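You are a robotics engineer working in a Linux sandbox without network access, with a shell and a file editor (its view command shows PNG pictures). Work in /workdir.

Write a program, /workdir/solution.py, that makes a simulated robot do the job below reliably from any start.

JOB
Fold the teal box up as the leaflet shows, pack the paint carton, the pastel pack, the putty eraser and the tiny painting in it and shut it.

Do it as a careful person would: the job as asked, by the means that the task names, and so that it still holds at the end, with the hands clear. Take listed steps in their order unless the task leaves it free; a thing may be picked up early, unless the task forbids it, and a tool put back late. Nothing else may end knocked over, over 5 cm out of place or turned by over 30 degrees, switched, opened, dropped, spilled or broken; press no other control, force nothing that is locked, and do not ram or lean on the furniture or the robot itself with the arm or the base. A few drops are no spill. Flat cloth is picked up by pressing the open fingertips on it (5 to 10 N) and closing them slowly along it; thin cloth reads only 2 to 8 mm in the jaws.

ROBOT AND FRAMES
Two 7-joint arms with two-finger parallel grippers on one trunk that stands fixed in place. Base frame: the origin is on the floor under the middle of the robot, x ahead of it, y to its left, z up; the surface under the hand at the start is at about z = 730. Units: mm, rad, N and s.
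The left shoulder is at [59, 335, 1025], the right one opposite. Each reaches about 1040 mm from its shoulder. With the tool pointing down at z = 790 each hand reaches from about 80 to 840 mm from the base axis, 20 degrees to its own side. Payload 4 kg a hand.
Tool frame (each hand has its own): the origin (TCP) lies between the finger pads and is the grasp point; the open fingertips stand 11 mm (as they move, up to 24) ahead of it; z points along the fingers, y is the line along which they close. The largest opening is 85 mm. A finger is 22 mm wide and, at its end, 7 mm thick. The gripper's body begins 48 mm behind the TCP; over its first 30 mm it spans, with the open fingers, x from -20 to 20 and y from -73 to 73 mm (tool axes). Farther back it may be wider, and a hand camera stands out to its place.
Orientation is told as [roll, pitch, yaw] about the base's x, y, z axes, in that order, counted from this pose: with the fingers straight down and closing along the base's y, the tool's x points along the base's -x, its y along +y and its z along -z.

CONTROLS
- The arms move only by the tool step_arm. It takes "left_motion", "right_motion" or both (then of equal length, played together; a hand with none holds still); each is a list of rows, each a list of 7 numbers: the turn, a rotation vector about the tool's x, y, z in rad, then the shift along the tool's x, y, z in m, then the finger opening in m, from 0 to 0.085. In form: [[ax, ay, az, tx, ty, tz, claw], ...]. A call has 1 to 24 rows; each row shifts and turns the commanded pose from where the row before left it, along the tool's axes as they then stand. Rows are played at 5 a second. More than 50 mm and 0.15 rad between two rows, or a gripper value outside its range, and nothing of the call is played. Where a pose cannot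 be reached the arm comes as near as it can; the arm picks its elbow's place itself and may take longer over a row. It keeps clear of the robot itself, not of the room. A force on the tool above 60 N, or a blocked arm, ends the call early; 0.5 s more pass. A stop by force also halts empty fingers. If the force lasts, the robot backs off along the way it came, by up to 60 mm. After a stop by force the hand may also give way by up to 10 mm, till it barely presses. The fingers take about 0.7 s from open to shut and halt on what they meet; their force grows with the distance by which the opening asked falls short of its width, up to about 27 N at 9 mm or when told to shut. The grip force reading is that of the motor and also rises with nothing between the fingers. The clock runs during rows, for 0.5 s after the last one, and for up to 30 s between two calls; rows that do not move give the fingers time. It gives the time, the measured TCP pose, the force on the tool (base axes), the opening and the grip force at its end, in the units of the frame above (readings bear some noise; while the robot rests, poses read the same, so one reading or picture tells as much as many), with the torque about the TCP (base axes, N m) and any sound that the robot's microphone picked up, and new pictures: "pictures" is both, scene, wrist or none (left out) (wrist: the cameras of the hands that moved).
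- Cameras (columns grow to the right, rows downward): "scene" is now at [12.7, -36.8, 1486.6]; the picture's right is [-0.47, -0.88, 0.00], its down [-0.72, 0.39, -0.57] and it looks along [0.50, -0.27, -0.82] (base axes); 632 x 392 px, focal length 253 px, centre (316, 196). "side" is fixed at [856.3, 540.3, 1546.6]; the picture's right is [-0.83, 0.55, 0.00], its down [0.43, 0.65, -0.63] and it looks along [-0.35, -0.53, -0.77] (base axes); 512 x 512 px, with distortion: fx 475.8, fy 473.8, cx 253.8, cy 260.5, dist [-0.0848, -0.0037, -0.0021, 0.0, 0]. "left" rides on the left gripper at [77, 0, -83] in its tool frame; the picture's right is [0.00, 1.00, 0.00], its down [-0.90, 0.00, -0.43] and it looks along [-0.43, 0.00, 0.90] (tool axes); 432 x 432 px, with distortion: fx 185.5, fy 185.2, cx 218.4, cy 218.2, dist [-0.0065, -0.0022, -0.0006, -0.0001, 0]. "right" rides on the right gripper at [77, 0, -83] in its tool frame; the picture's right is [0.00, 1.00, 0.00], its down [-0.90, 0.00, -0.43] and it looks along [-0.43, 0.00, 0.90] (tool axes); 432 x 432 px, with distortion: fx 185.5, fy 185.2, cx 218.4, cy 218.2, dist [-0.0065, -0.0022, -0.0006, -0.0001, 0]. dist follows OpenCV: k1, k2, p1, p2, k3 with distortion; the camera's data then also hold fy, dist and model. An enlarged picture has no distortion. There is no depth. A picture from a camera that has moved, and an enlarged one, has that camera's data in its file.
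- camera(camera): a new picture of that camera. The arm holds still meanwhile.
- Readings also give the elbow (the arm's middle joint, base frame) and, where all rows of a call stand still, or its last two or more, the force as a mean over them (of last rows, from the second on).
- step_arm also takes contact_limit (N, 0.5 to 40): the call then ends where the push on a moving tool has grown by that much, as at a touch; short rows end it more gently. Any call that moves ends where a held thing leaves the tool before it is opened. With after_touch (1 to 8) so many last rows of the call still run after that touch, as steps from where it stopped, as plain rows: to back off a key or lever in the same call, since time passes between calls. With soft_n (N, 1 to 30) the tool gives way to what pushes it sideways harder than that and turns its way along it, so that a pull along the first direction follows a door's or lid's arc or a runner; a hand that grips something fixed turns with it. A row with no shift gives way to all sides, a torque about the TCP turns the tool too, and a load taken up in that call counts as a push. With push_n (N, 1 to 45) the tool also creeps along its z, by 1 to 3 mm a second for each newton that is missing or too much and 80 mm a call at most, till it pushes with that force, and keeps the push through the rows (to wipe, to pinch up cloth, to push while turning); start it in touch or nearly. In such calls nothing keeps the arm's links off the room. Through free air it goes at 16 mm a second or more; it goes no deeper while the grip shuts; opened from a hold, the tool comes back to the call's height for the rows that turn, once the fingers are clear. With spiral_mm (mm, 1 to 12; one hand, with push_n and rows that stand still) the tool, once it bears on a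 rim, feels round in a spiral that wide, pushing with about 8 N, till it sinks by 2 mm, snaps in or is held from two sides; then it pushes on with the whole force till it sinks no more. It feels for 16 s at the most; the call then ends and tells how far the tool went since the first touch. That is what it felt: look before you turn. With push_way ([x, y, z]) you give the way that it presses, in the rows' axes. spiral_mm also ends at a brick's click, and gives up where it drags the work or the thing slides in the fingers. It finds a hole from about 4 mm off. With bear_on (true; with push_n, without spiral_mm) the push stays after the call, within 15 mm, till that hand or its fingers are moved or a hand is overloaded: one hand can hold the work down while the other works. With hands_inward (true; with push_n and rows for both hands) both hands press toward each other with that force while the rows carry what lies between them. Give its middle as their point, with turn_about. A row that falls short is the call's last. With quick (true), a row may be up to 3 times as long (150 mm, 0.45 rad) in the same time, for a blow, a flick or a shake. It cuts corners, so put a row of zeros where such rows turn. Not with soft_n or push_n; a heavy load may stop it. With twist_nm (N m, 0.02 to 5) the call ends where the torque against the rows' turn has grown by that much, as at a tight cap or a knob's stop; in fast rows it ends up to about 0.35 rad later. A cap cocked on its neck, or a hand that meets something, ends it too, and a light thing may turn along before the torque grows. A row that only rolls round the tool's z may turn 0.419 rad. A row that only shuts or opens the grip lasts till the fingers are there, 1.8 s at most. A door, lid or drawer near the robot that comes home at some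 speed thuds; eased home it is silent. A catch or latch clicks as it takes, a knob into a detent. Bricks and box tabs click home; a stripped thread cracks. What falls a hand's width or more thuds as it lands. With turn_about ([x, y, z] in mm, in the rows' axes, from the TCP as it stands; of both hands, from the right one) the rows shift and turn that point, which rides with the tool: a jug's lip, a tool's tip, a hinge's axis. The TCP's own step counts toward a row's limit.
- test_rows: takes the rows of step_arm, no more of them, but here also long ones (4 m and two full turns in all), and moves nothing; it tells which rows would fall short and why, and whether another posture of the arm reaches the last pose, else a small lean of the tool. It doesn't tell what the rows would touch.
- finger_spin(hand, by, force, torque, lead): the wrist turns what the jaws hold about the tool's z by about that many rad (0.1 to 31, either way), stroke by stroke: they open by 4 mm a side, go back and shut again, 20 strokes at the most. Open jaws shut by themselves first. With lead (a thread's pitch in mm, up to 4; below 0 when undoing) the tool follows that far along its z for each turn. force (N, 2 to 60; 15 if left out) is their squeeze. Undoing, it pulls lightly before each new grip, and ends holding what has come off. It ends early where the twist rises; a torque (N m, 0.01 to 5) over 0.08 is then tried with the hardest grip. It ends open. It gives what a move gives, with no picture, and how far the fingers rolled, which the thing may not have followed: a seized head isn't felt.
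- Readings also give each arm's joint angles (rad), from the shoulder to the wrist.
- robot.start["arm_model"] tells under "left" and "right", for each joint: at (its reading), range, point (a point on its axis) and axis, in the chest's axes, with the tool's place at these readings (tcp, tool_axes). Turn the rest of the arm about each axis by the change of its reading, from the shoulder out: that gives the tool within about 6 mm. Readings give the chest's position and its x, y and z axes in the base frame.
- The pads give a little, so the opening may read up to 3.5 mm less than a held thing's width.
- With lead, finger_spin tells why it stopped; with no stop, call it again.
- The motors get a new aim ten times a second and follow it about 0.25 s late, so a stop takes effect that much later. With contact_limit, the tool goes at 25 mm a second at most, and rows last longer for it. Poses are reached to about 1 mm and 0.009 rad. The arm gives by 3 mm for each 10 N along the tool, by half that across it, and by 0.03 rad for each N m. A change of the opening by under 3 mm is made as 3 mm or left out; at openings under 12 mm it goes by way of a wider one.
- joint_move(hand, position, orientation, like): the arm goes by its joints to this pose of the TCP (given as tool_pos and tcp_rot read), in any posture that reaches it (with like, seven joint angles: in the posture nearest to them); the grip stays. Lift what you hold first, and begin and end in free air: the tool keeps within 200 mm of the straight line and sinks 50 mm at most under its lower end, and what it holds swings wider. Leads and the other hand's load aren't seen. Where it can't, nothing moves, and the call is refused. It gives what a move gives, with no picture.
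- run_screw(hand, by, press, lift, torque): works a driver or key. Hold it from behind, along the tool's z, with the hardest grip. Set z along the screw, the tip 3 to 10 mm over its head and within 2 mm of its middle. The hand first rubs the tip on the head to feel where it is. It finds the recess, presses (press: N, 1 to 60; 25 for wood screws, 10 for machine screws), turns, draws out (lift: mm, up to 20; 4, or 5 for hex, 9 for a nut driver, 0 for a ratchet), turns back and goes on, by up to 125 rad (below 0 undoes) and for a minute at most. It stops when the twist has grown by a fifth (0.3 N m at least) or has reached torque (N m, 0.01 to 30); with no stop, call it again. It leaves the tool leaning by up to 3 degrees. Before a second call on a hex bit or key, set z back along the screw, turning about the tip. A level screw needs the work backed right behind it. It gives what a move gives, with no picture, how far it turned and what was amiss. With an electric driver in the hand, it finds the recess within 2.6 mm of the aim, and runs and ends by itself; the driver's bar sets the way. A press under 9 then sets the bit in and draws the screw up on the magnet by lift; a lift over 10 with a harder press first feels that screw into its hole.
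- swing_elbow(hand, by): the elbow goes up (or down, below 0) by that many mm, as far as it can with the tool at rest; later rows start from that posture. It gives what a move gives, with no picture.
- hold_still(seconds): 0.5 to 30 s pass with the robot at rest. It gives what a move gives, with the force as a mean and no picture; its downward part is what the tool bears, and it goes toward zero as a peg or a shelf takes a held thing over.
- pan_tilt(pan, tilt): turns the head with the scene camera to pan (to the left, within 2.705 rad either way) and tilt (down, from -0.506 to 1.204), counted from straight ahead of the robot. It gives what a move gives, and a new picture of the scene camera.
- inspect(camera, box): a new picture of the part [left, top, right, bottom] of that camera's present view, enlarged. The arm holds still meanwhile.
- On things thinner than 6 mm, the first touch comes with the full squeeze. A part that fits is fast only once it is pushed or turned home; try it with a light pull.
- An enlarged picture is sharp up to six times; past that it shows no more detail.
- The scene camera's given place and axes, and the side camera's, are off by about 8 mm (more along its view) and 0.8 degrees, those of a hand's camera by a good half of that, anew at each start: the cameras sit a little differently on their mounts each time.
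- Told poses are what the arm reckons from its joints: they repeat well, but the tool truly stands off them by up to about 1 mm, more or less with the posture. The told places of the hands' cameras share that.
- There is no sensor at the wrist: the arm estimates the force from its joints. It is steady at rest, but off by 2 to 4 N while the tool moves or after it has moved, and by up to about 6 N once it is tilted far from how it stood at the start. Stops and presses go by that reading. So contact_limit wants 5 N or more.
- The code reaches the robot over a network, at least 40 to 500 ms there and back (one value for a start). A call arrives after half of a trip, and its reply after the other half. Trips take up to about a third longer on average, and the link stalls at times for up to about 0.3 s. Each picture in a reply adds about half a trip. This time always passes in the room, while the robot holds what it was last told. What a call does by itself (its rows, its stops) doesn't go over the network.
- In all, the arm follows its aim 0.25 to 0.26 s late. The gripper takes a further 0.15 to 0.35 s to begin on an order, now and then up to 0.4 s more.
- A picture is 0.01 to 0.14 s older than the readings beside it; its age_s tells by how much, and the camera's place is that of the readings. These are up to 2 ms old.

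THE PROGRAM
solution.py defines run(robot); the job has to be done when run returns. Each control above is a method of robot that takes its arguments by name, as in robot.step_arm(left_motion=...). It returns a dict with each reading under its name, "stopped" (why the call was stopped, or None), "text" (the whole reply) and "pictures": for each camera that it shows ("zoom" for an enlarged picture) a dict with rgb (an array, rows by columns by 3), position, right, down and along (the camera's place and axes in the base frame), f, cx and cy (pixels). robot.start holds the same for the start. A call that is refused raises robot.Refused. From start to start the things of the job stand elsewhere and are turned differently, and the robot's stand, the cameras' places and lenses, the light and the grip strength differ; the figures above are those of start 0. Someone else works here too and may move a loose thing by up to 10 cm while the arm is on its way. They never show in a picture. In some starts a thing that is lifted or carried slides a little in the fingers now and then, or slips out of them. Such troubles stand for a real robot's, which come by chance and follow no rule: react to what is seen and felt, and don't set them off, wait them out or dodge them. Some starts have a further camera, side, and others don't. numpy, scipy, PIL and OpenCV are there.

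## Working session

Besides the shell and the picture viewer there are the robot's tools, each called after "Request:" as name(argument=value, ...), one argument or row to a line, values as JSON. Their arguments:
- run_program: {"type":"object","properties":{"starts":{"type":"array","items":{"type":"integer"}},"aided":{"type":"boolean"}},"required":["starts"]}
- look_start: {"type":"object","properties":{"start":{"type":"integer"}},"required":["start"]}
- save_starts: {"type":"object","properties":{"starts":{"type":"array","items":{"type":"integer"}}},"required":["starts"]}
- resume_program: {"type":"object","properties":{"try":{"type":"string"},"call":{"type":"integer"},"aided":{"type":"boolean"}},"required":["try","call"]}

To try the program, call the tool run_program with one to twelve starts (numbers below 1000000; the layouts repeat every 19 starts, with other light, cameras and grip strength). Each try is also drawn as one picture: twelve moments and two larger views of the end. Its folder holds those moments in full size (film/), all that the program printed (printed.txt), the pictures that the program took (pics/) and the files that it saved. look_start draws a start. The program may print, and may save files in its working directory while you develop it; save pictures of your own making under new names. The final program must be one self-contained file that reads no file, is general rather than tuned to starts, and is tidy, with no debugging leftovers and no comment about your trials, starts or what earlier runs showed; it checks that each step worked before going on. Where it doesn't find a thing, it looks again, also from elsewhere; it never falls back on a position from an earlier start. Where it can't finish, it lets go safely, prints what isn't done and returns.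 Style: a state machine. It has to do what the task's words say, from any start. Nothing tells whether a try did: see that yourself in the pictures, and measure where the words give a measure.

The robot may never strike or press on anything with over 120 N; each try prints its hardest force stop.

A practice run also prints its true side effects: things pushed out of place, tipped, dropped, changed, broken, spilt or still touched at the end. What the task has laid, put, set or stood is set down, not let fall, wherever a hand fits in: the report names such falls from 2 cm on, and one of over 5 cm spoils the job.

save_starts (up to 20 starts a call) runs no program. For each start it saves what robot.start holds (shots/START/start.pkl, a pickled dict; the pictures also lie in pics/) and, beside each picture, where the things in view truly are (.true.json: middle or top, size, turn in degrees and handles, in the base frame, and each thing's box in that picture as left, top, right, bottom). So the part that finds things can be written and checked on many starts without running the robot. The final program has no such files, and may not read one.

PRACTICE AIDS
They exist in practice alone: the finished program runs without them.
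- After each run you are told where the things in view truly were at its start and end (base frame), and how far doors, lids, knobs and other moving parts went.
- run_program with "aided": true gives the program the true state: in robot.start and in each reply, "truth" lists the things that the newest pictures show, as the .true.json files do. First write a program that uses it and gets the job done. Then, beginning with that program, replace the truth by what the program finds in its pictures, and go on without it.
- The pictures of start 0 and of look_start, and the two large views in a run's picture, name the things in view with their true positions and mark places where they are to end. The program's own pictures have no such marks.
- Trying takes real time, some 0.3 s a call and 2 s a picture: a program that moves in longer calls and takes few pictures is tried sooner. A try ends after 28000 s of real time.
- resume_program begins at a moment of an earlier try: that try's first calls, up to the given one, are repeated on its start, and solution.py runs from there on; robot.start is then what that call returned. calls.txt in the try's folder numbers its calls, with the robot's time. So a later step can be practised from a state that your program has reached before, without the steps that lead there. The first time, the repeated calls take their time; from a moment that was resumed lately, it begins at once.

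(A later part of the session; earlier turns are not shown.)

```bash
cd /workdir && cat src/a_rig.py src/b_model.py
```

```text
"""Fold the teal box, pack the four art things in it and shut it.

The wrist cameras find the blank, the things and the free room on the table.
The blank is slid to a place that both arms reach and folded in the leaflet's
order: one hand holds it down while the other bends each crease well past its
angle, since card springs back. Every step is checked in a picture and done
again where it fell short.

Units are mm, degrees and newtons. The box frame has its origin on the table
under the middle of the floor, u toward the right side and v toward the lid.
"""
import re
from collections import Counter, namedtuple
from contextlib import suppress

import cv2
import numpy as np
from scipy import ndimage, optimize
from scipy.spatial.transform import Rotation

L, R = "left", "right"
X, Y, Z = np.eye(3)
Pose = namedtuple("Pose", "p axes width")


class GiveUp(Exception):
    """The job cannot be carried on."""


class Jam(Exception):
    """A move was stopped by force or fell short."""


class Slip(Exception):
    """A carried thing left the fingers."""


# ---------------------------------------------------------------- geometry

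def vec(*values):
    return np.array(values, float)


def sin(angle):
    return np.sin(np.radians(angle))


def cos(angle):
    return np.cos(np.radians(angle))


def wrap(angle, period=360):
    return (angle + period / 2) % period - period / 2


def turn(axis, angle):
    return Rotation.from_rotvec(axis / np.linalg.norm(axis) * np.radians(angle)).as_matrix()


def down(yaw):
    """Tool axes with the fingers down; at yaw 0 the camera is on the robot's side."""
    return turn(Z, yaw) @ np.diag([-1.0, 1.0, -1.0])


def tip_length(width):
    """How far the fingertips stand ahead of the TCP at this opening."""
    return 24 - 57.15 * (0.9957 - np.sqrt(1 - (width / 114.3 - 0.0924) ** 2))


FINGERS = np.array([(x, y * (7 if z > -7 else 12), z)
                    for x in (-11, 11) for y in (-1, 1) for z in np.arange(-40, 0.1, 0.5)])
FINGERTIPS = FINGERS[FINGERS[:, 2] == 0]
HAND_OUTLINE = np.array([(-52, -45, 0), (-52, 45, 0), (-20, -70, 0), (-20, 70, 0), (20, -70, 0),
                         (20, 70, 0), (95, -30, 0), (95, 30, 0)])


def lead(axes, way):
    """How far the shut fingertips stand out from their middle in a direction."""
    return (FINGERTIPS @ axes.T @ way).max()


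class Frame:
    """A frame that lies flat on the table."""

    def __init__(self, x, y, yaw, z):
        self.origin = vec(x, y, z)
        self.yaw = yaw
        self.axes = turn(Z, yaw)

    def to_base(self, points):
        return self.origin + np.asarray(points, float) @ self.axes.T

    def from_base(self, points):
        return (np.asarray(points, float) - self.origin) @ self.axes

    def moved(self, dx=0, dy=0, dyaw=0):
        x, y, z = self.origin
        return Frame(x + dx, y + dy, self.yaw + dyaw, z)

    def within(self, u, v, yaw):
        """Another flat frame, given in this one."""
        x, y, z = self.to_base((u, v, 0))
        return Frame(x, y, self.yaw + yaw, z)

    def tip(self, point, axes, width=0):
        """The pose that puts the middle of the fingertips at a point of this frame."""
        axes = self.axes @ axes
        return Pose(self.to_base(point) - axes[:, 2] * tip_length(width), axes, width)


# ---------------------------------------------------------------- the arms

SHOULDER = {L: vec(60, 335, 1025), R: vec(60, -335, 1025)}
YAW_RANGE = {L: (-70, 250), R: (20, 340)}
WRIST_LENGTH = 310
WRIST_RANGE = (258, 722)


def reach_margin(hand, pose):
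    """By how much the wrist lies within the shell that it can reach."""
    wrist = pose.p - WRIST_LENGTH * pose.axes[:, 2]
    distance = np.linalg.norm(wrist - SHOULDER[hand])
    return min(distance - WRIST_RANGE[0], WRIST_RANGE[1] - distance)


def leaned(hand, pose, axis=None, limit=25):
    """The pose, leaned about its fingertips as little as brings it within reach.

    Without an axis it leans toward the shoulder or away from it.
    """
    length = tip_length(pose.width)
    tip = pose.p + length * pose.axes[:, 2]
    axis = np.cross(Z, tip - SHOULDER[hand]) if axis is None else axis
    best = pose
    for lean in sorted(range(-limit, limit + 1), key=abs):
        axes = turn(axis, lean) @ pose.axes
        option = Pose(tip - length * axes[:, 2], axes, pose.width)
        if reach_margin(hand, option) > reach_margin(hand, best):
            best = option
        if reach_margin(hand, best) >= 0:
            break
    return best


def hand_yaw(hand, axes):
    """The tool's yaw, counted within the range of that hand's last joint."""
    middle = np.mean(YAW_RANGE[hand])
    return middle + wrap(np.degrees(np.arctan2(-axes[1, 0], -axes[0, 0])) - middle)


class Rig:
    """Both arms, driven by absolute poses."""

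    def __init__(self, robot):
        self.robot = robot
        self.state = robot.start
        self.aim = {}
        self.carrying = False
        self.clicks = 0
        for hand in (L, R):
            self.aim[hand] = self.pose(hand)._replace(width=min(85, self.width(hand)))

    def note(self, reply):
        self.state = reply
        self.clicks += "".join(re.findall("heard:.*", reply["text"])).count("click")

    def width(self, hand):
        return self.state[hand + "_width"]

    def force(self, hand):
        return np.array(self.state[hand + "_wrist_force"], float)

    def pose(self, hand):
        axes = Rotation.from_euler("xyz", self.state[hand + "_tcp_rot"]).as_matrix() @ down(0)
        return Pose(np.array(self.state[hand + "_tool_pos"], float), axes, self.width(hand))

    def fingertips(self, hand):
        pose = self.pose(hand)
        return pose.p + pose.axes[:, 2] * tip_length(pose.width)

    def sync(self, hand):
        """Take the measured pose for the commanded one."""
        self.aim[hand] = self.pose(hand)._replace(width=self.aim[hand].width)

    def subdivide(self, paths, step, swing):
        """Cut the paths of the hands into steps short enough for a row each."""
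        last = {hand: self.aim[hand] for hand in paths}
        steps = []
        for goals in zip(*paths.values()):
            goals = dict(zip(paths, goals))
            spin = {h: Rotation.from_matrix(last[h].axes.T @ goals[h].axes).as_rotvec()
                    for h in paths}
            need = max(max(np.linalg.norm(goals[h].p - last[h].p) / step,
                           np.degrees(np.linalg.norm(spin[h])) / swing) for h in paths)
            count = max(1, int(np.ceil(need - 1e-6)))
            for part in np.arange(1, count + 1) / count:
                steps.append({h: Pose(last[h].p + part * (goals[h].p - last[h].p),
                                      last[h].axes @ Rotation.from_rotvec(part * spin[h]).as_matrix(),
                                      goals[h].width) for h in paths})
            last = goals
        return steps

    def rows(self, hand, poses):
        rows, last = [], self.aim[hand]
        for pose in poses:
            spin = Rotation.from_matrix(last.axes.T @ pose.axes).as_rotvec()
            shift = last.axes.T @ (pose.p - last.p) / 1000
            rows.append([float(x) for x in (*spin, *shift, np.clip(pose.width, 0, 85) / 1000)])
            last = pose
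        return rows

    def play(self, paths, step=40, swing=7.5, settle=1, **options):
        """Move the hands through their poses together. True if a touch ended the move."""
        steps = self.subdivide(paths, step, swing)
        steps += steps[-1:] * settle
        while steps:
            batch, steps = steps[:24], steps[24:]
            motions = {h + "_motion": self.rows(h, [s[h] for s in batch]) for h in paths}
            self.note(self.robot.step_arm(**motions, **options))
            self.aim.update(batch[-1])
            stopped = self.state["stopped"] or ""
            short = re.search(r"out of reach.*?row (\d+).*?short by ([\d.]+)", self.state["text"])
            if stopped or short or "push_n" in options:
                for hand in paths:
                    self.sync(hand)
            if "as much as was asked" in stopped:
                return True
            if "left the tool" in stopped:
                if self.carrying:
                    self.carrying = False
                    raise Slip()
                row = re.search(r"row (\d+)", stopped)
                rest = batch[int(row[1]) - 1 if row else -1:]
            elif stopped or (short and float(short[2]) > 10):
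                raise Jam(stopped or "a pose is out of reach")
            elif short:
                rest = batch[int(short[1]):]
            else:
                continue
            steps = self.subdivide({h: [s[h] for s in rest + steps] for h in paths}, step, swing)
        return False

    def go(self, hand, *poses, **options):
        return self.play({hand: poses}, **options)

    def shift(self, hand, by, **options):
        aim = self.aim[hand]
        return self.go(hand, aim._replace(p=aim.p + by), **options)

    def grip(self, hand, width, settle=3):
        self.go(hand, self.aim[hand]._replace(width=width), settle=settle)

    def wait(self, seconds):
        self.note(self.robot.hold_still(seconds=seconds))

    def travel(self, hand, goal, height):
        """Go up to a height, across while turning the way the wrist can, and down."""
        self.sync(hand)
        start = self.aim[hand]
        above = [vec(*pose.p[:2], max(pose.p[2], height)) for pose in (start, goal)]
        yaws = [hand_yaw(hand, pose.axes) for pose in (start, goal)]
        path = [start._replace(p=above[0])]
        if abs(yaws[1] - yaws[0]) > 120:
            path.append(Pose(np.mean(above, axis=0), down(np.mean(yaws)), goal.width))
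        path.append(goal._replace(p=above[1]))
        self.go(hand, *(leaned(hand, pose) for pose in path), goal)

    def take_posture(self, hand, pose, joints):
        """Go to a pose in free air, in the posture nearest to these joint angles."""
        angles = Rotation.from_matrix(pose.axes @ down(0).T).as_euler("xyz")
        self.note(self.robot.joint_move(hand=hand, position=pose.p.tolist(),
                                        orientation=angles.tolist(), like=list(joints)))
        self.sync(hand)

    def picture(self, hand):
        return self.robot.camera(camera=hand)["pictures"][hand]

# ---------------------------------------------------------------- the box

BOARD = 3.0
Panel = namedtuple("Panel", "parent hinge out outline")
Edges = namedtuple("Edges", "points along outward owner")


def symmetric(*half):
    return [*half, *((-u, v) for u, v in reversed(half))]


def cut_panels():
    """Each panel's parent, a point of its crease, its way outward and its flat outline."""
    panels = {
        "floor": (None, (0, 0), (0, 1), symmetric((101.5, -81.6), (101.5, 81.5))),
        "front wall": ("floor", (0, -81.6), (0, -1), symmetric((103, -129.7), (103, -81.6))),
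        "wall top": ("front wall", (0, -129.7), (0, -1),
                     symmetric((98.7, -136.5), (98.7, -129.7))),
        "inner wall": ("wall top", (0, -136.5), (0, -1),
                       symmetric((96.1, -182.3), (98.7, -136.5))),
        "back wall": ("floor", (0, 81.5), (0, 1), symmetric((103, 81.5), (103, 129.7))),
        "lid": ("back wall", (0, 129.7), (0, 1), symmetric((97.5, 129.7), (97.5, 282.1))),
        "flap": ("lid", (0, 282.1), (0, 1), symmetric((93.4, 282.1), (80.5, 322.3))),
    }
    for side, s in (("left", -1), ("right", 1)):
        parts = {
            "side": ("floor", (101.5, 0), (1, 0),
                     [(101.5, -78.2), (149.5, -78.2), (149.5, 78.2), (101.5, 78.2)]),
            "front ear": (side + " side", (126, -78.2), (0, -1),
                          [(104.5, -138.3), (137.7, -138.3), (147.7, -118.3), (147.7, -78.2),
                           (104.5, -78.2)]),
            "back ear": (side + " side", (126, 78.2), (0, 1),
                         [(104.5, 78.2), (147.7, 78.2), (147.7, 113.3), (137.7, 133.3),
                          (104.5, 133.3)]),
            "wing": ("lid", (97.2, 205), (1, 0),
                     [(97.2, 135), (107, 138.5), (117, 147.2), (125.3, 157.3), (136.9, 180),
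                      (136.9, 260.3), (97.2, 276.8)]),
            "tab": ("inner wall", (57, -182.3), (0, -1),
                    [(41, -185.3), (73, -185.3), (74, -182.3), (40, -182.3)]),
        }
        for part, (parent, hinge, out, outline) in parts.items():
            panels[side + " " + part] = (parent, (s * hinge[0], hinge[1]), (s * out[0], out[1]),
                                         [(s * u, v) for u, v in outline[::s]])
    return {name: Panel(parent, vec(*hinge, BOARD / 2), vec(*out, 0), np.array(outline, float))
            for name, (parent, hinge, out, outline) in panels.items()}


PANELS = cut_panels()


def span(name):
    """How far a panel reaches out from its crease."""
    panel = PANELS[name]
    return ((panel.outline - panel.hinge[:2]) @ panel.out[:2]).max()


def family(names):
    """The numbers of these panels and of all that hang on them."""
    names = set(names)
    for name, panel in PANELS.items():
        if panel.parent in names:
            names.add(name)
    return [number for number, name in enumerate(PANELS) if name in names]


def inside(outline, points):
    """Which points lie within a convex outline that runs counterclockwise."""
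    side = np.roll(outline, -1, axis=0) - outline
    to = points[:, None, :2] - outline
    return (side[:, 0] * to[..., 1] - side[:, 1] * to[..., 0] >= 0).all(axis=1)


def on_blank(points):
    return np.any([inside(panel.outline, points) for panel in PANELS.values()], axis=0)


def panel_edges(spacing=5):
    """Points along the edges of the flat panels, in the middle of the board."""
    rows = []
    for index, panel in enumerate(PANELS.values()):
        for a, b in zip(panel.outline, np.roll(panel.outline, -1, axis=0)):
            length = np.linalg.norm(b - a)
            du, dv = (b - a) / length
            count = int(length / spacing)
            for part in (np.arange(count) + 0.5) / max(count, 1):
                rows.append([*(a + part * (b - a)), BOARD / 2, du, dv, 0, dv, -du, 0, index])
    rows = np.array(rows)
    return Edges(rows[:, :3], rows[:, 3:6], rows[:, 6:9], rows[:, 9].astype(int))


EDGES = panel_edges()
CUT = ~on_blank(EDGES.points + 0.5 * EDGES.outward)
GRID = np.stack(np.meshgrid(np.arange(-168, 170, 16), np.arange(-200, 345, 16), BOARD / 2),
                axis=-1).reshape(-1, 3)


class Box:
    """Where the box lies and how far each crease is bent."""

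    def __init__(self, frame, angles=None):
        self.frame = frame
        self.angles = {**dict.fromkeys(PANELS, 0.0), **(angles or {})}
        self.placing = {None: (frame.axes, frame.origin)}
        for name, panel in PANELS.items():
            axes, origin = self.placing[panel.parent]
            bend = turn(np.cross(panel.out, Z), self.angles[name])
            self.placing[name] = (axes @ bend, origin + axes @ (panel.hinge - bend @ panel.hinge))

    def bent(self, angles):
        return Box(self.frame, {**self.angles, **angles})

    def placed(self, frame):
        return Box(frame, self.angles)

    def to_base(self, name, points):
        axes, origin = self.placing[name]
        return origin + np.asarray(points, float) @ axes.T

    def tip(self, name, point, axes, width):
        """The pose with the middle of the fingertips at a point of a panel, told as if flat."""
        axes = self.placing[name][0] @ axes
        return Pose(self.to_base(name, point) - axes[:, 2] * tip_length(width), axes, width)

    def face_edges(self, eye):
        """The edges in the base frame, on the face of each panel that the eye sees."""
        axes, origin = (np.array(x)[EDGES.owner] for x in zip(*map(self.placing.get, PANELS)))
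        points, along, outward = (np.einsum("nij,nj->ni", axes, x) for x in EDGES[:3])
        points += origin
        normal = axes[:, :, 2]
        facing = np.sign(np.sum(normal * (eye - points), axis=1, keepdims=True))
        return Edges(points + normal * facing * BOARD / 2, along, outward, EDGES.owner)

    def crossings(self, eye, points):
        """For each panel, where the rays from the eye through the points meet it.

        The result is a share of the way to the point, or infinite for a miss.
        """
        shares = []
        for name, panel in PANELS.items():
            axes, origin = self.placing[name]
            start, ray = (eye - origin) @ axes, (points - eye) @ axes
            share = (BOARD / 2 - start[2]) / np.where(np.abs(ray[:, 2]) < 1e-9, 1e-9, ray[:, 2])
            hit = inside(panel.outline, start + share[:, None] * ray) & (share > 0)
            shares.append(np.where(hit, share, np.inf))
        return np.array(shares)

    def surface(self):
        """Points spread over all the panels, in the base frame."""
        return np.vstack([self.to_base(name, GRID[inside(panel.outline, GRID)])
                          for name, panel in PANELS.items()])
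```

```bash
cd /workdir && cat src/c_vision.py src/d_room.py
```

```text
# ---------------------------------------------------------------- seeing

def sample(image, pixels, outside=0.0):
    """The image's values at fractional pixel places."""
    return ndimage.map_coordinates(image, [pixels[..., 1], pixels[..., 0]], order=1, cval=outside)


def ramp(value, low, high):
    return np.clip((value - low) / (high - low), 0, 1)


WOOD_TINT = vec(-0.26, -0.35)
TEAL_TINT = vec(0.62, -0.04)


class View:
    """A picture of a wrist camera, sorted by colour, with the camera's place.

    The camera's colour cast is read anew off the table wherever enough of it shows.
    """

    def __init__(self, picture, tool, mount, cast):
        self.camera = picture
        self.tool_axes = tool.axes
        self.mount = mount
        rgb = picture["rgb"].astype(np.float32)
        rows, columns = np.indices(rgb.shape[:2])
        between_fingers = (np.abs(columns - picture["cx"]) < 0.7 * tool.width) & (rows < 340)
        self.clear = ((rows < 240) | between_fingers).astype(np.float32)

        # Colour is judged by the ratios green / red and blue / green, which shade leaves alone.
        logs = np.log(cv2.GaussianBlur(rgb, (0, 0), 0.7) + 6)
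        tint = np.diff(logs, axis=2)
        woody = ((np.abs(tint - WOOD_TINT) < 0.35).all(axis=2) & (tint.sum(axis=2) < -0.27)
                 & (self.clear > 0))
        if woody.sum() > 3000:
            cast[:] = np.median(tint[woody], axis=0) - WOOD_TINT
        tint -= cast
        green, blue = tint[..., 0], tint[..., 1]
        off_wood = np.linalg.norm((tint - WOOD_TINT) / (0.1, 0.15), axis=2)
        self.wood = ramp(off_wood, 1.7, 1.0) * self.clear
        self.teal = ramp(green, 0.12, 0.32) * ramp(np.abs(blue + 0.03), 0.25, 0.15) * self.clear
        self.hues = {"red": ramp(green - blue, -0.15, -0.35) * ramp(green, -0.15, -0.3),
                     "yellow": ramp(green - blue, 0.25, 0.5) * ramp(green, 0, -0.1),
                     "blue": ramp(blue, 0.1, 0.3),
                     "green": ramp(green, 0.05, 0.15) * ramp(blue, 0.05, 0)}
        off_teal = np.linalg.norm((tint - TEAL_TINT) / (0.2, 0.08), axis=2)
        apart = np.maximum(np.minimum(off_wood, off_teal) - 0.8, 0)
        apart /= np.maximum(ndimage.maximum_filter(apart, 5), 1)
        self.thing = ndimage.grey_opening(ndimage.grey_closing(apart, 4), 3)
        self.card = rgb[..., 1] - 0.77 * rgb[..., 0]

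    def eye(self):
        return self.camera["position"] + self.tool_axes @ self.mount[3:]

    def project(self, points, mount=None):
        """Pixel places of base points. The mount is the camera's true turn and shift."""
        camera, tool = self.camera, self.tool_axes
        mount = self.mount if mount is None else mount
        told = np.array([camera["right"], camera["down"], camera["along"]]).T
        axes = Rotation.from_rotvec(tool @ mount[:3], degrees=True).as_matrix() @ told
        local = (points - camera["position"] - tool @ mount[3:]) @ axes
        depth = np.maximum(local[..., 2], 1)
        x, y = (np.clip(local[..., i] / depth, -2, 2) for i in (0, 1))
        k1, k2, p1, p2, k3 = camera.get("dist", np.zeros(5))
        r2 = x * x + y * y
        gain = 1 + r2 * (k1 + r2 * (k2 + r2 * k3))
        x, y = (x * gain + 2 * p1 * x * y + p2 * (r2 + 2 * x * x),
                y * gain + 2 * p2 * x * y + p1 * (r2 + 2 * y * y))
        return np.stack([camera["cx"] + x * camera["f"],
                         camera["cy"] + y * camera.get("fy", camera["f"])], axis=-1)

    def at(self, image, points):
        return sample(image, self.project(points))

    def edges_in_sight(self, box, owners):
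        """Where the teal of these panels should end in the picture: at the outline or at a cut.

        Returns the points, their pixel places and the way off the panel in the picture.
        """
        eye = self.eye()
        chosen = np.isin(EDGES.owner, owners)
        points, along, outward, owner = (x[chosen] for x in box.face_edges(eye))
        pixels = self.project(points)
        along = self.project(points + along) - pixels
        normals = along[:, ::-1] * (1, -1) / (np.linalg.norm(along, axis=1, keepdims=True) + 1e-9)
        scale = np.sum((self.project(points + outward) - pixels) * normals, axis=1)
        normals *= np.sign(scale)[:, None]
        shares = box.crossings(eye, points)
        shares[owner, np.arange(len(points))] = np.inf
        beyond = points + outward * (3 / np.maximum(np.abs(scale), 0.1))[:, None]
        outline = np.isinf(box.crossings(eye, beyond)).all(axis=0)
        cut = CUT[chosen] & (np.sum(outward * (eye - points), axis=1) > 0.3 * (eye - points)[:, 2])
        seen = ((outline | cut) & (shares.min(axis=0) > 0.999) & (np.abs(scale) > 0.05)
                & (np.linalg.norm(along, axis=1) > 0.15)
                & (sample(self.clear, pixels + 3 * normals) > 0.99)
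                & (sample(self.clear, pixels - 3 * normals) > 0.99))
        return points[seen], pixels[seen], normals[seen]


Matches = namedtuple("Matches", "view points normals found expected")


def match_edges(view, box, reach, owners):
    """Pair the model's edges with the nearest places where teal ends in the picture."""
    points, pixels, normals = view.edges_in_sight(box, owners)
    offsets = np.arange(-reach - 3, reach + 3.01, 0.5)
    lines = pixels[:, None] + offsets[:, None] * normals[:, None]
    fall = -ndimage.gaussian_filter1d(sample(view.card, lines, np.nan), 1.5, axis=1, order=1)
    teal = sample(view.teal, lines)
    fall = np.nan_to_num(fall)[:, 5:-5]
    score = (fall * teal[:, :-10] * (1 - teal[:, 10:] * 0.5))[:, 1:-1]
    best = score.argmax(axis=1) + 1
    row = np.arange(len(best))
    before, peak, after = (fall[row, best + i] for i in (-1, 0, 1))
    fine = np.clip((after - before) / (2 * np.maximum(2 * peak - before - after, 1e-3)), -1, 1)
    found = pixels + (offsets[best + 5] + 0.5 * fine)[:, None] * normals
    good = score.max(axis=1, initial=0) > 2
    uncovered = sample(np.maximum(view.teal, view.wood), pixels - 2 * normals) > 0.5
    return Matches(view, box.frame.from_base(points[good]), normals[good], found[good],
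                   int(np.sum(uncovered | good)))


def misfit(matches, frame, mount=None):
    pixels = matches.view.project(frame.to_base(matches.points), mount)
    return np.sum((pixels - matches.found) * matches.normals, axis=1)


def fit_frame(views, box, mounts=(), unknown=(), reaches=(10, 5, 3)):
    """Shift and turn the box onto its edges; the mounts given are corrected along with it.

    Panels at an unknown angle are left out. Returns the box and the share of
    its edges that the pictures bear out.
    """
    owners = np.setdiff1d(EDGES.owner, family(unknown))
    spread = np.tile([0.5, 0.5, 0.5, 5, 5, 5], len(mounts))
    for reach in reaches:
        matches = [match_edges(view, box, reach, owners) for view in views]

        def residuals(x):
            frame = box.frame.moved(*x[:3])
            trial = {id(mount): x[3 + 6 * i:9 + 6 * i] for i, mount in enumerate(mounts)}
            errors = np.hstack([misfit(m, frame, trial.get(id(m.view.mount))) for m in matches])
            damped = np.sign(errors) * reach / 5 * np.sqrt(np.log1p((5 * errors / reach) ** 2))
            return np.concatenate([damped, x[:3] / 30, x[3:] / spread / 2])

        x = optimize.least_squares(residuals, np.concatenate([np.zeros(3), *mounts]),
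                                   max_nfev=30).x
        box = box.placed(box.frame.moved(*x[:3]))
        for i, mount in enumerate(mounts):
            mount[:] = x[3 + 6 * i:9 + 6 * i]
    agreeing = sum(np.sum(np.abs(misfit(m, box.frame)) < 1.2) for m in matches)
    return box, agreeing / max(40, sum(m.expected for m in matches))


def best_frame(frame, score, rounds):
    """Search ever finer grids of shifts and turns; score(frame, shifts) rates many at once."""
    for distance, step, angle, swing in rounds:
        shifts = np.arange(-distance, distance + step / 2, step)
        shifts = np.stack(np.meshgrid(shifts, shifts, 0), axis=-1).reshape(-1, 1, 3)
        trials = []
        for dyaw in np.arange(-angle, angle + swing / 2, swing):
            scores = score(frame.moved(dyaw=dyaw), shifts)
            trials.append((scores.max(), *shifts[scores.argmax(), 0, :2], dyaw))
        value, *change = max(trials)
        frame = frame.moved(*change)
    return frame, value


def search_box(views, box, distance, angle):
    """The place within a distance and an angle where the box covers the teal best."""
    on = box.surface()
    around = box.frame.to_base(GRID)
    around = around[np.isinf(box.crossings(views[0].eye(), around)).all(axis=0)]
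    points = box.frame.from_base(np.vstack([on, around]))
    weights = np.r_[np.ones(len(on)), -np.ones(len(around))]
    evidence = [cv2.GaussianBlur(view.teal - view.clear / 2, (0, 0), 2) for view in views]

    def score(frame, shifts):
        moved = frame.to_base(points) + shifts
        return sum(view.at(image, moved) for view, image in zip(views, evidence)) @ weights

    return box.placed(best_frame(box.frame, score, [(distance, 20, angle, 10), (18, 6, 9, 3)])[0])


def edge_evidence(view, box, owners):
    """Counts for the edges of these panels that the picture shows, against those it lacks."""
    _, pixels, normals = view.edges_in_sight(box, owners)
    within, beyond = (sample(view.card, pixels + k * normals) for k in (-1.2, 1.2))
    fall = np.clip((within - beyond) / np.maximum(within, 15), 0, 1)
    return np.sum(fall * sample(view.teal, pixels - 2 * normals) - 0.15)


def measure_crease(view, box, name, low, high, unknown):
    """The angle of a crease, within limits, that the picture shows best."""
    owners = np.setdiff1d(family([name]), family(unknown))

    def evidence(angle):
        return edge_evidence(view, box.bent({name: angle}), owners)

    best = max(np.arange(low, high + 1, 2.0), key=evidence)
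    return max(best + np.arange(-1.5, 2, 0.5), key=evidence)


# ---------------------------------------------------------------- the things to pack

# The fingers close along the side grip_side, which leaves them room in the thing's slot.
Thing = namedtuple("Thing", "size hues grip_side slot")
THINGS = {
    "paint carton": Thing((95, 28, 20), ["red"], 1, (-56, 1.5, 90)),
    "pastel pack": Thing((75, 48, 18), ["blue"], 1, (0, -18, 90)),
    "putty eraser": Thing((45, 34, 17), ["yellow"], 0, (0, 44, 0)),
    "tiny painting": Thing((70, 50, 17), ["red", "green"], 0, (56, 1.5, 90)),
}


def rim(size, spacing=6):
    """Points round a rectangle about the origin, and the way outward at each."""
    points, normals = [], []
    for across, along in ((0, 1), (1, 0)):
        count = int(size[along] / spacing)
        for sign in (-1, 1):
            normal = sign * np.eye(3)[across]
            for part in (np.arange(count) + 0.5) / count - 0.5:
                points.append(normal * size[across] / 2 + np.eye(3)[along] * part * size[along])
                normals.append(normal)
    return np.array(points), np.array(normals)


def fit_thing(view, thing, frame, angle=90):
    """The place near a frame where the thing's outline and colours fit, and how well."""
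    points, normals = rim(thing.size)
    top = Z * thing.size[2]
    skin = np.vstack([points + top / 2, points - normals + top, 0.6 * points[::2] + top,
                      0.2 * points[::4] + top])
    pixel = np.linalg.norm(view.eye() - frame.origin) / view.camera["f"]

    def outline_fit(frame, shifts, gap=2.2 * pixel):
        # The outline runs along the foot of the sides in sight and the top of the others.
        hidden = np.sum(normals * (frame.from_base(view.eye()) - points), axis=1) < 0
        outline = points + hidden[:, None] * top
        within, beyond = (view.project(frame.to_base(outline + k * normals) + shifts)
                          for k in (-gap, gap))
        return np.mean((sample(view.thing, within) - sample(view.thing, beyond))
                       * sample(view.clear, beyond), axis=1)

    def whole_fit(frame, shifts, gap=max(4, 3 * pixel)):
        value = outline_fit(frame, shifts, gap)
        pixels = view.project(frame.to_base(skin) + shifts)
        for hue, image in view.hues.items():
            share = sample(image, pixels).mean(axis=1)
            if hue in thing.hues:
                value *= ramp(share, 0, 0.08)
            elif hue != "green":
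                value *= ramp(share, 0.3, 0.05)
        return value

    frame, _ = best_frame(frame, whole_fit, [(35, 5, angle, 9)])
    frame, _ = best_frame(frame, outline_fit, [(7.5, 1.5, 8, 2), (1, 0.5, 2, 0.5)])
    return frame, whole_fit(frame, np.zeros((1, 1, 3)), 3 * pixel)[0]


def find_thing(view, thing, cells):
    """The best place for the thing among the cells of a grid, and how well it fits there."""
    top = cells + Z * thing.size[2]
    likely = np.prod([ndimage.gaussian_filter(view.at(view.hues[hue] * view.clear, top), 3)
                      for hue in thing.hues], axis=0)
    peaks = (likely == ndimage.maximum_filter(likely, 9)) & (likely > 0.05 ** len(thing.hues))
    seeds = cells[peaks][np.argsort(-likely[peaks])[:4]]
    fits = [fit_thing(view, thing, Frame(x, y, 0, z)) for x, y, z in seeds]
    return max(fits, key=lambda fit: fit[1], default=(None, 0))



# ---------------------------------------------------------------- the room on the table

CELL = 5
CELLS = np.stack(np.meshgrid(np.arange(100.0, 1000, CELL), np.arange(-720, 680, CELL), 0,
                             indexing="ij"), axis=-1)[:, :, 0]
BLANK = np.vstack([EDGES.points[CUT][::3], GRID[on_blank(GRID)][::2]])
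BLANK_MIDDLE = vec(0, 70, 0)
BULGES = [vec(x, y, 0) for x in range(-120, 121, 20) for y in range(-120, 121, 20)]

# How a hand leans while it presses the box down.
FROM_FRONT = turn(X, 25) @ down(90)
FROM_BACK = turn(X, -35) @ down(90)
FROM_CORNER = turn(X + Y, -25) @ down(45)

# Where the fingertips and the hands pass while they fold, in the box frame.
FINGER_ROOM = np.array([*((u, v, 0) for u in (-175, 175) for v in range(-130, 240, 20)),
                        *((u, v, 0) for u in range(-20, 70, 20) for v in (-215, 360))])
HAND_ROOM = np.array([*((u, v, 0) for u in (-200, 200) for v in range(-120, 60, 20)),
                      *((u, v, 0) for u in (-185, 185) for v in range(170, 260, 20)),
                      *((u, v, 0) for u in range(-90, 140, 20) for v in (-270, 420))])

# Pairs of points on opposite edges of the blank, each with its way outward.
EDGE_PAIRS = [((vec(0, 322.3, 0), Y), (vec(0, -182.3, 0), -Y)),
              *(((vec(149.5, v, 0), X), (vec(-149.5, v, 0), -X)) for v in (60, -60)),
              ((vec(136.9, 220, 0), X), (vec(-136.9, 220, 0), -X))]
Contact = namedtuple("Contact", "point out axes")

# The middles and sizes of the walls of the open box; the last one takes in the lid.
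WALLS = [(-101.5, 0, 3, 163), (101.5, 0, 3, 163), (0, -78, 203, 10), (0, 177, 203, 200)]
Grasp = namedtuple("Grasp", "side point axes")


def distance_from(frame, size, points):
    """How far points lie outside the footprint of a thing."""
    return np.max(np.abs(frame.from_base(points)[..., :2]) - np.array(size[:2]) / 2, axis=-1)


def contact_pose(hand, frame, contact, gap, height):
    """The pose that holds the shut fingertips at a gap from an edge of the blank."""
    axes = frame.axes.T @ leaned(hand, frame.tip(contact.point, contact.axes)).axes
    return frame.tip(contact.point + contact.out * (lead(axes, -contact.out) + gap)
                     + Z * (lead(axes, -Z) + height), axes)


class Room:
    """How far each place on the table is from what stands in the way."""

    def __init__(self, views, box, things):
        cells = CELLS + Z * box.frame.origin[2]
        bare = np.max([view.at(view.wood, cells) for view in views], axis=0) > 0.6
        blank = on_blank(box.frame.from_base(cells.reshape(-1, 3))).reshape(bare.shape)
        free = ndimage.binary_closing(ndimage.binary_opening(bare, iterations=2) | blank,
                                      iterations=2)
        self.edge = CELLS[int(np.median(free.argmax(axis=0)[free.any(axis=0)])), 0, 0]
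        free |= (CELLS[..., 0] > 150) & (CELLS[..., 0] < self.edge + 20)
        low = np.zeros_like(free)
        for name, frame in things.items():
            low |= distance_from(frame, THINGS[name].size, cells) < 25
        tall = ndimage.binary_opening(~free & ~low, iterations=2)
        self.from_any, self.from_tall = (
            CELL * (ndimage.distance_transform_edt(~x) - ndimage.distance_transform_edt(x))
            for x in (~free, tall))

    @staticmethod
    def crowding(distances, points, wanted):
        """By how much the nearest of the points lacks the wanted distance."""
        cells = (points - CELLS[0, 0])[..., 1::-1] / CELL
        return max(0, wanted - sample(distances, cells).min())

    def hand_crowding(self, pose, wanted):
        return self.crowding(self.from_tall, pose.p + HAND_OUTLINE @ pose.axes.T, wanted)

    def work_place(self, height):
        """The place for the blank with the most room for folding, within both arms' reach."""
        def cost(frame):
            x, y, _ = frame.origin
            near_wing = frame.tip((-150, 205, 0), down(0))
            extremes = [(L, leaned(L, near_wing, frame.axes[:, 0])),
                        (L, frame.tip((163, 0, 0), down(90))),
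                        (L, frame.tip((-35, -25, 110), FROM_CORNER)),
                        (R, frame.tip((131, -100, 0), down(90))),
                        (R, frame.tip((35, 215, 0), turn(X, 40) @ down(90)))]
            return (self.crowding(self.from_any, frame.to_base(np.vstack([BLANK, FINGER_ROOM])), 15)
                    + self.crowding(self.from_tall, frame.to_base(HAND_ROOM), 15)
                    + 3 * max(0, -min(reach_margin(*extreme) for extreme in extremes))
                    + 0.1 * max(0, -reach_margin(L, near_wing))
                    + 2 * max(0, self.edge + 115 - x) + 0.05 * max(0, self.edge + 170 - x)
                    + 0.03 * np.hypot(x - 475, y - 70) + 0.3 * abs(frame.yaw))

        return min((Frame(x, y, yaw, height) for x in range(370, 600, 10)
                    for y in range(-20, 200, 10) for yaw in (-10, 0, 10)), key=cost)

    def way(self, start, goal):
        """Frames from one place of the blank to another, curving round what is in the way."""
        first, last = start.to_base(BLANK_MIDDLE), goal.to_base(BLANK_MIDDLE)

        def frames(bulge):
            for part in np.linspace(0, 1, 17):
                yaw = start.yaw + part * wrap(goal.yaw - start.yaw)
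                middle = first + part * (last - first) + 4 * part * (1 - part) * bulge
                x, y, z = middle - turn(Z, yaw) @ BLANK_MIDDLE
                yield Frame(x, y, yaw, z)

        def cost(bulge):
            return np.linalg.norm(bulge) / 5 + sum(
                self.crowding(self.from_any, frame.to_base(BLANK), 20)
                + max(0, self.edge + 70 - frame.to_base(BLANK_MIDDLE)[0])
                for frame in frames(bulge))

        return list(frames(min(BULGES, key=cost)))

    def route(self, hand, start, goal):
        """Poses between two others that take a hand round what stands tall."""
        yaws = [hand_yaw(hand, pose.axes) for pose in (start, goal)]

        def poses(bulge):
            for part in np.linspace(0, 1, 9)[1:-1]:
                yield Pose(start.p + part * (goal.p - start.p) + 4 * part * (1 - part) * bulge,
                           down(np.interp(part, [0, 1], yaws)), goal.width)

        def cost(bulge):
            return np.linalg.norm(bulge) / 5 + sum(self.hand_crowding(x, 15) for x in poses(bulge))

        return [leaned(hand, pose) for pose in poses(min(BULGES, key=cost))]

    def troubles(self, hand, contact, frames):
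        """For each frame, by how much a hand at this contact lacks room or reach."""
        low, high = YAW_RANGE[hand]
        first = hand_yaw(hand, frames[0].axes @ contact.axes)
        for frame in frames:
            pose = contact_pose(hand, frame, contact, 10, 0)
            yaw = first + frame.yaw - frames[0].yaw
            yield max(self.crowding(self.from_any, pose.p[None], 16), self.hand_crowding(pose, 0),
                      -10 * reach_margin(hand, pose), 10 * (low - yaw), 10 * (yaw - high))

    def best_hold(self, frames):
        """The contacts of both hands that take the blank farthest, and the frames they serve."""
        holds = []
        for pair in EDGE_PAIRS:
            for left, right in (pair, pair[::-1]):
                trouble = [max(0, 10 * (60 - (frame.axes @ (left[0] - right[0]))[1]))
                           for frame in frames]
                contacts = {}
                for hand, edge in ((L, left), (R, right)):
                    options = [Contact(*edge, down(yaw)) for yaw in (90, 180, 0, 270)]
                    troubles = [list(self.troubles(hand, x, frames)) for x in options]
                    best = np.argmin(np.sum(troubles, axis=1))
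                    contacts[hand], trouble = options[best], np.maximum(trouble, troubles[best])
                holds.append((contacts, np.maximum.accumulate(trouble)))
        for tolerance in (1, 10, 25):
            contacts, trouble = max(holds, key=lambda hold: np.sum(hold[1] < tolerance))
            if trouble[4] < tolerance:
                return contacts, frames[:np.sum(trouble < tolerance)]
        raise GiveUp("there is no room to take hold of the blank")

    def best_grasp(self, name, things, box):
        """The way to take a thing that leaves the fingers most room among the others."""
        thing, frame = THINGS[name], things[name]
        obstacles = [(other, THINGS[key].size) for key, other in things.items() if key != name]
        obstacles += [(box.frame.within(u, v, 0), size) for u, v, *size in WALLS]

        def cost(grasp):
            width = thing.size[grasp.side]
            pose = frame.tip(grasp.point, grasp.axes, width)
            fingers = pose.p + np.array([(x, sign * (width / 2 + y), 0) for x in (-11, 0, 11)
                                         for y in (8, 14, 20) for sign in (-1, 1)]) @ pose.axes.T
            gap = min(distance_from(*obstacle, fingers).min() for obstacle in obstacles)
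            yaw = hand_yaw(R, pose.axes)
            return (3 * max(0, 5 - gap) + self.hand_crowding(pose, 15)
                    + 0.2 * np.linalg.norm(grasp.point) + 10 * max(0, abs(yaw - 180) - 155)
                    + 0.02 * abs(yaw - 135) + 25 * (grasp.side != thing.grip_side))

        return min((Grasp(side, offset * np.eye(3)[1 - side], down(90 - 90 * side + flip))
                    for side in (0, 1) for flip in (0, 180) for offset in range(-24, 25, 6)
                    if thing.size[side] <= 75 and abs(offset) <= thing.size[1 - side] / 2 - 15),
                   key=cost)
```

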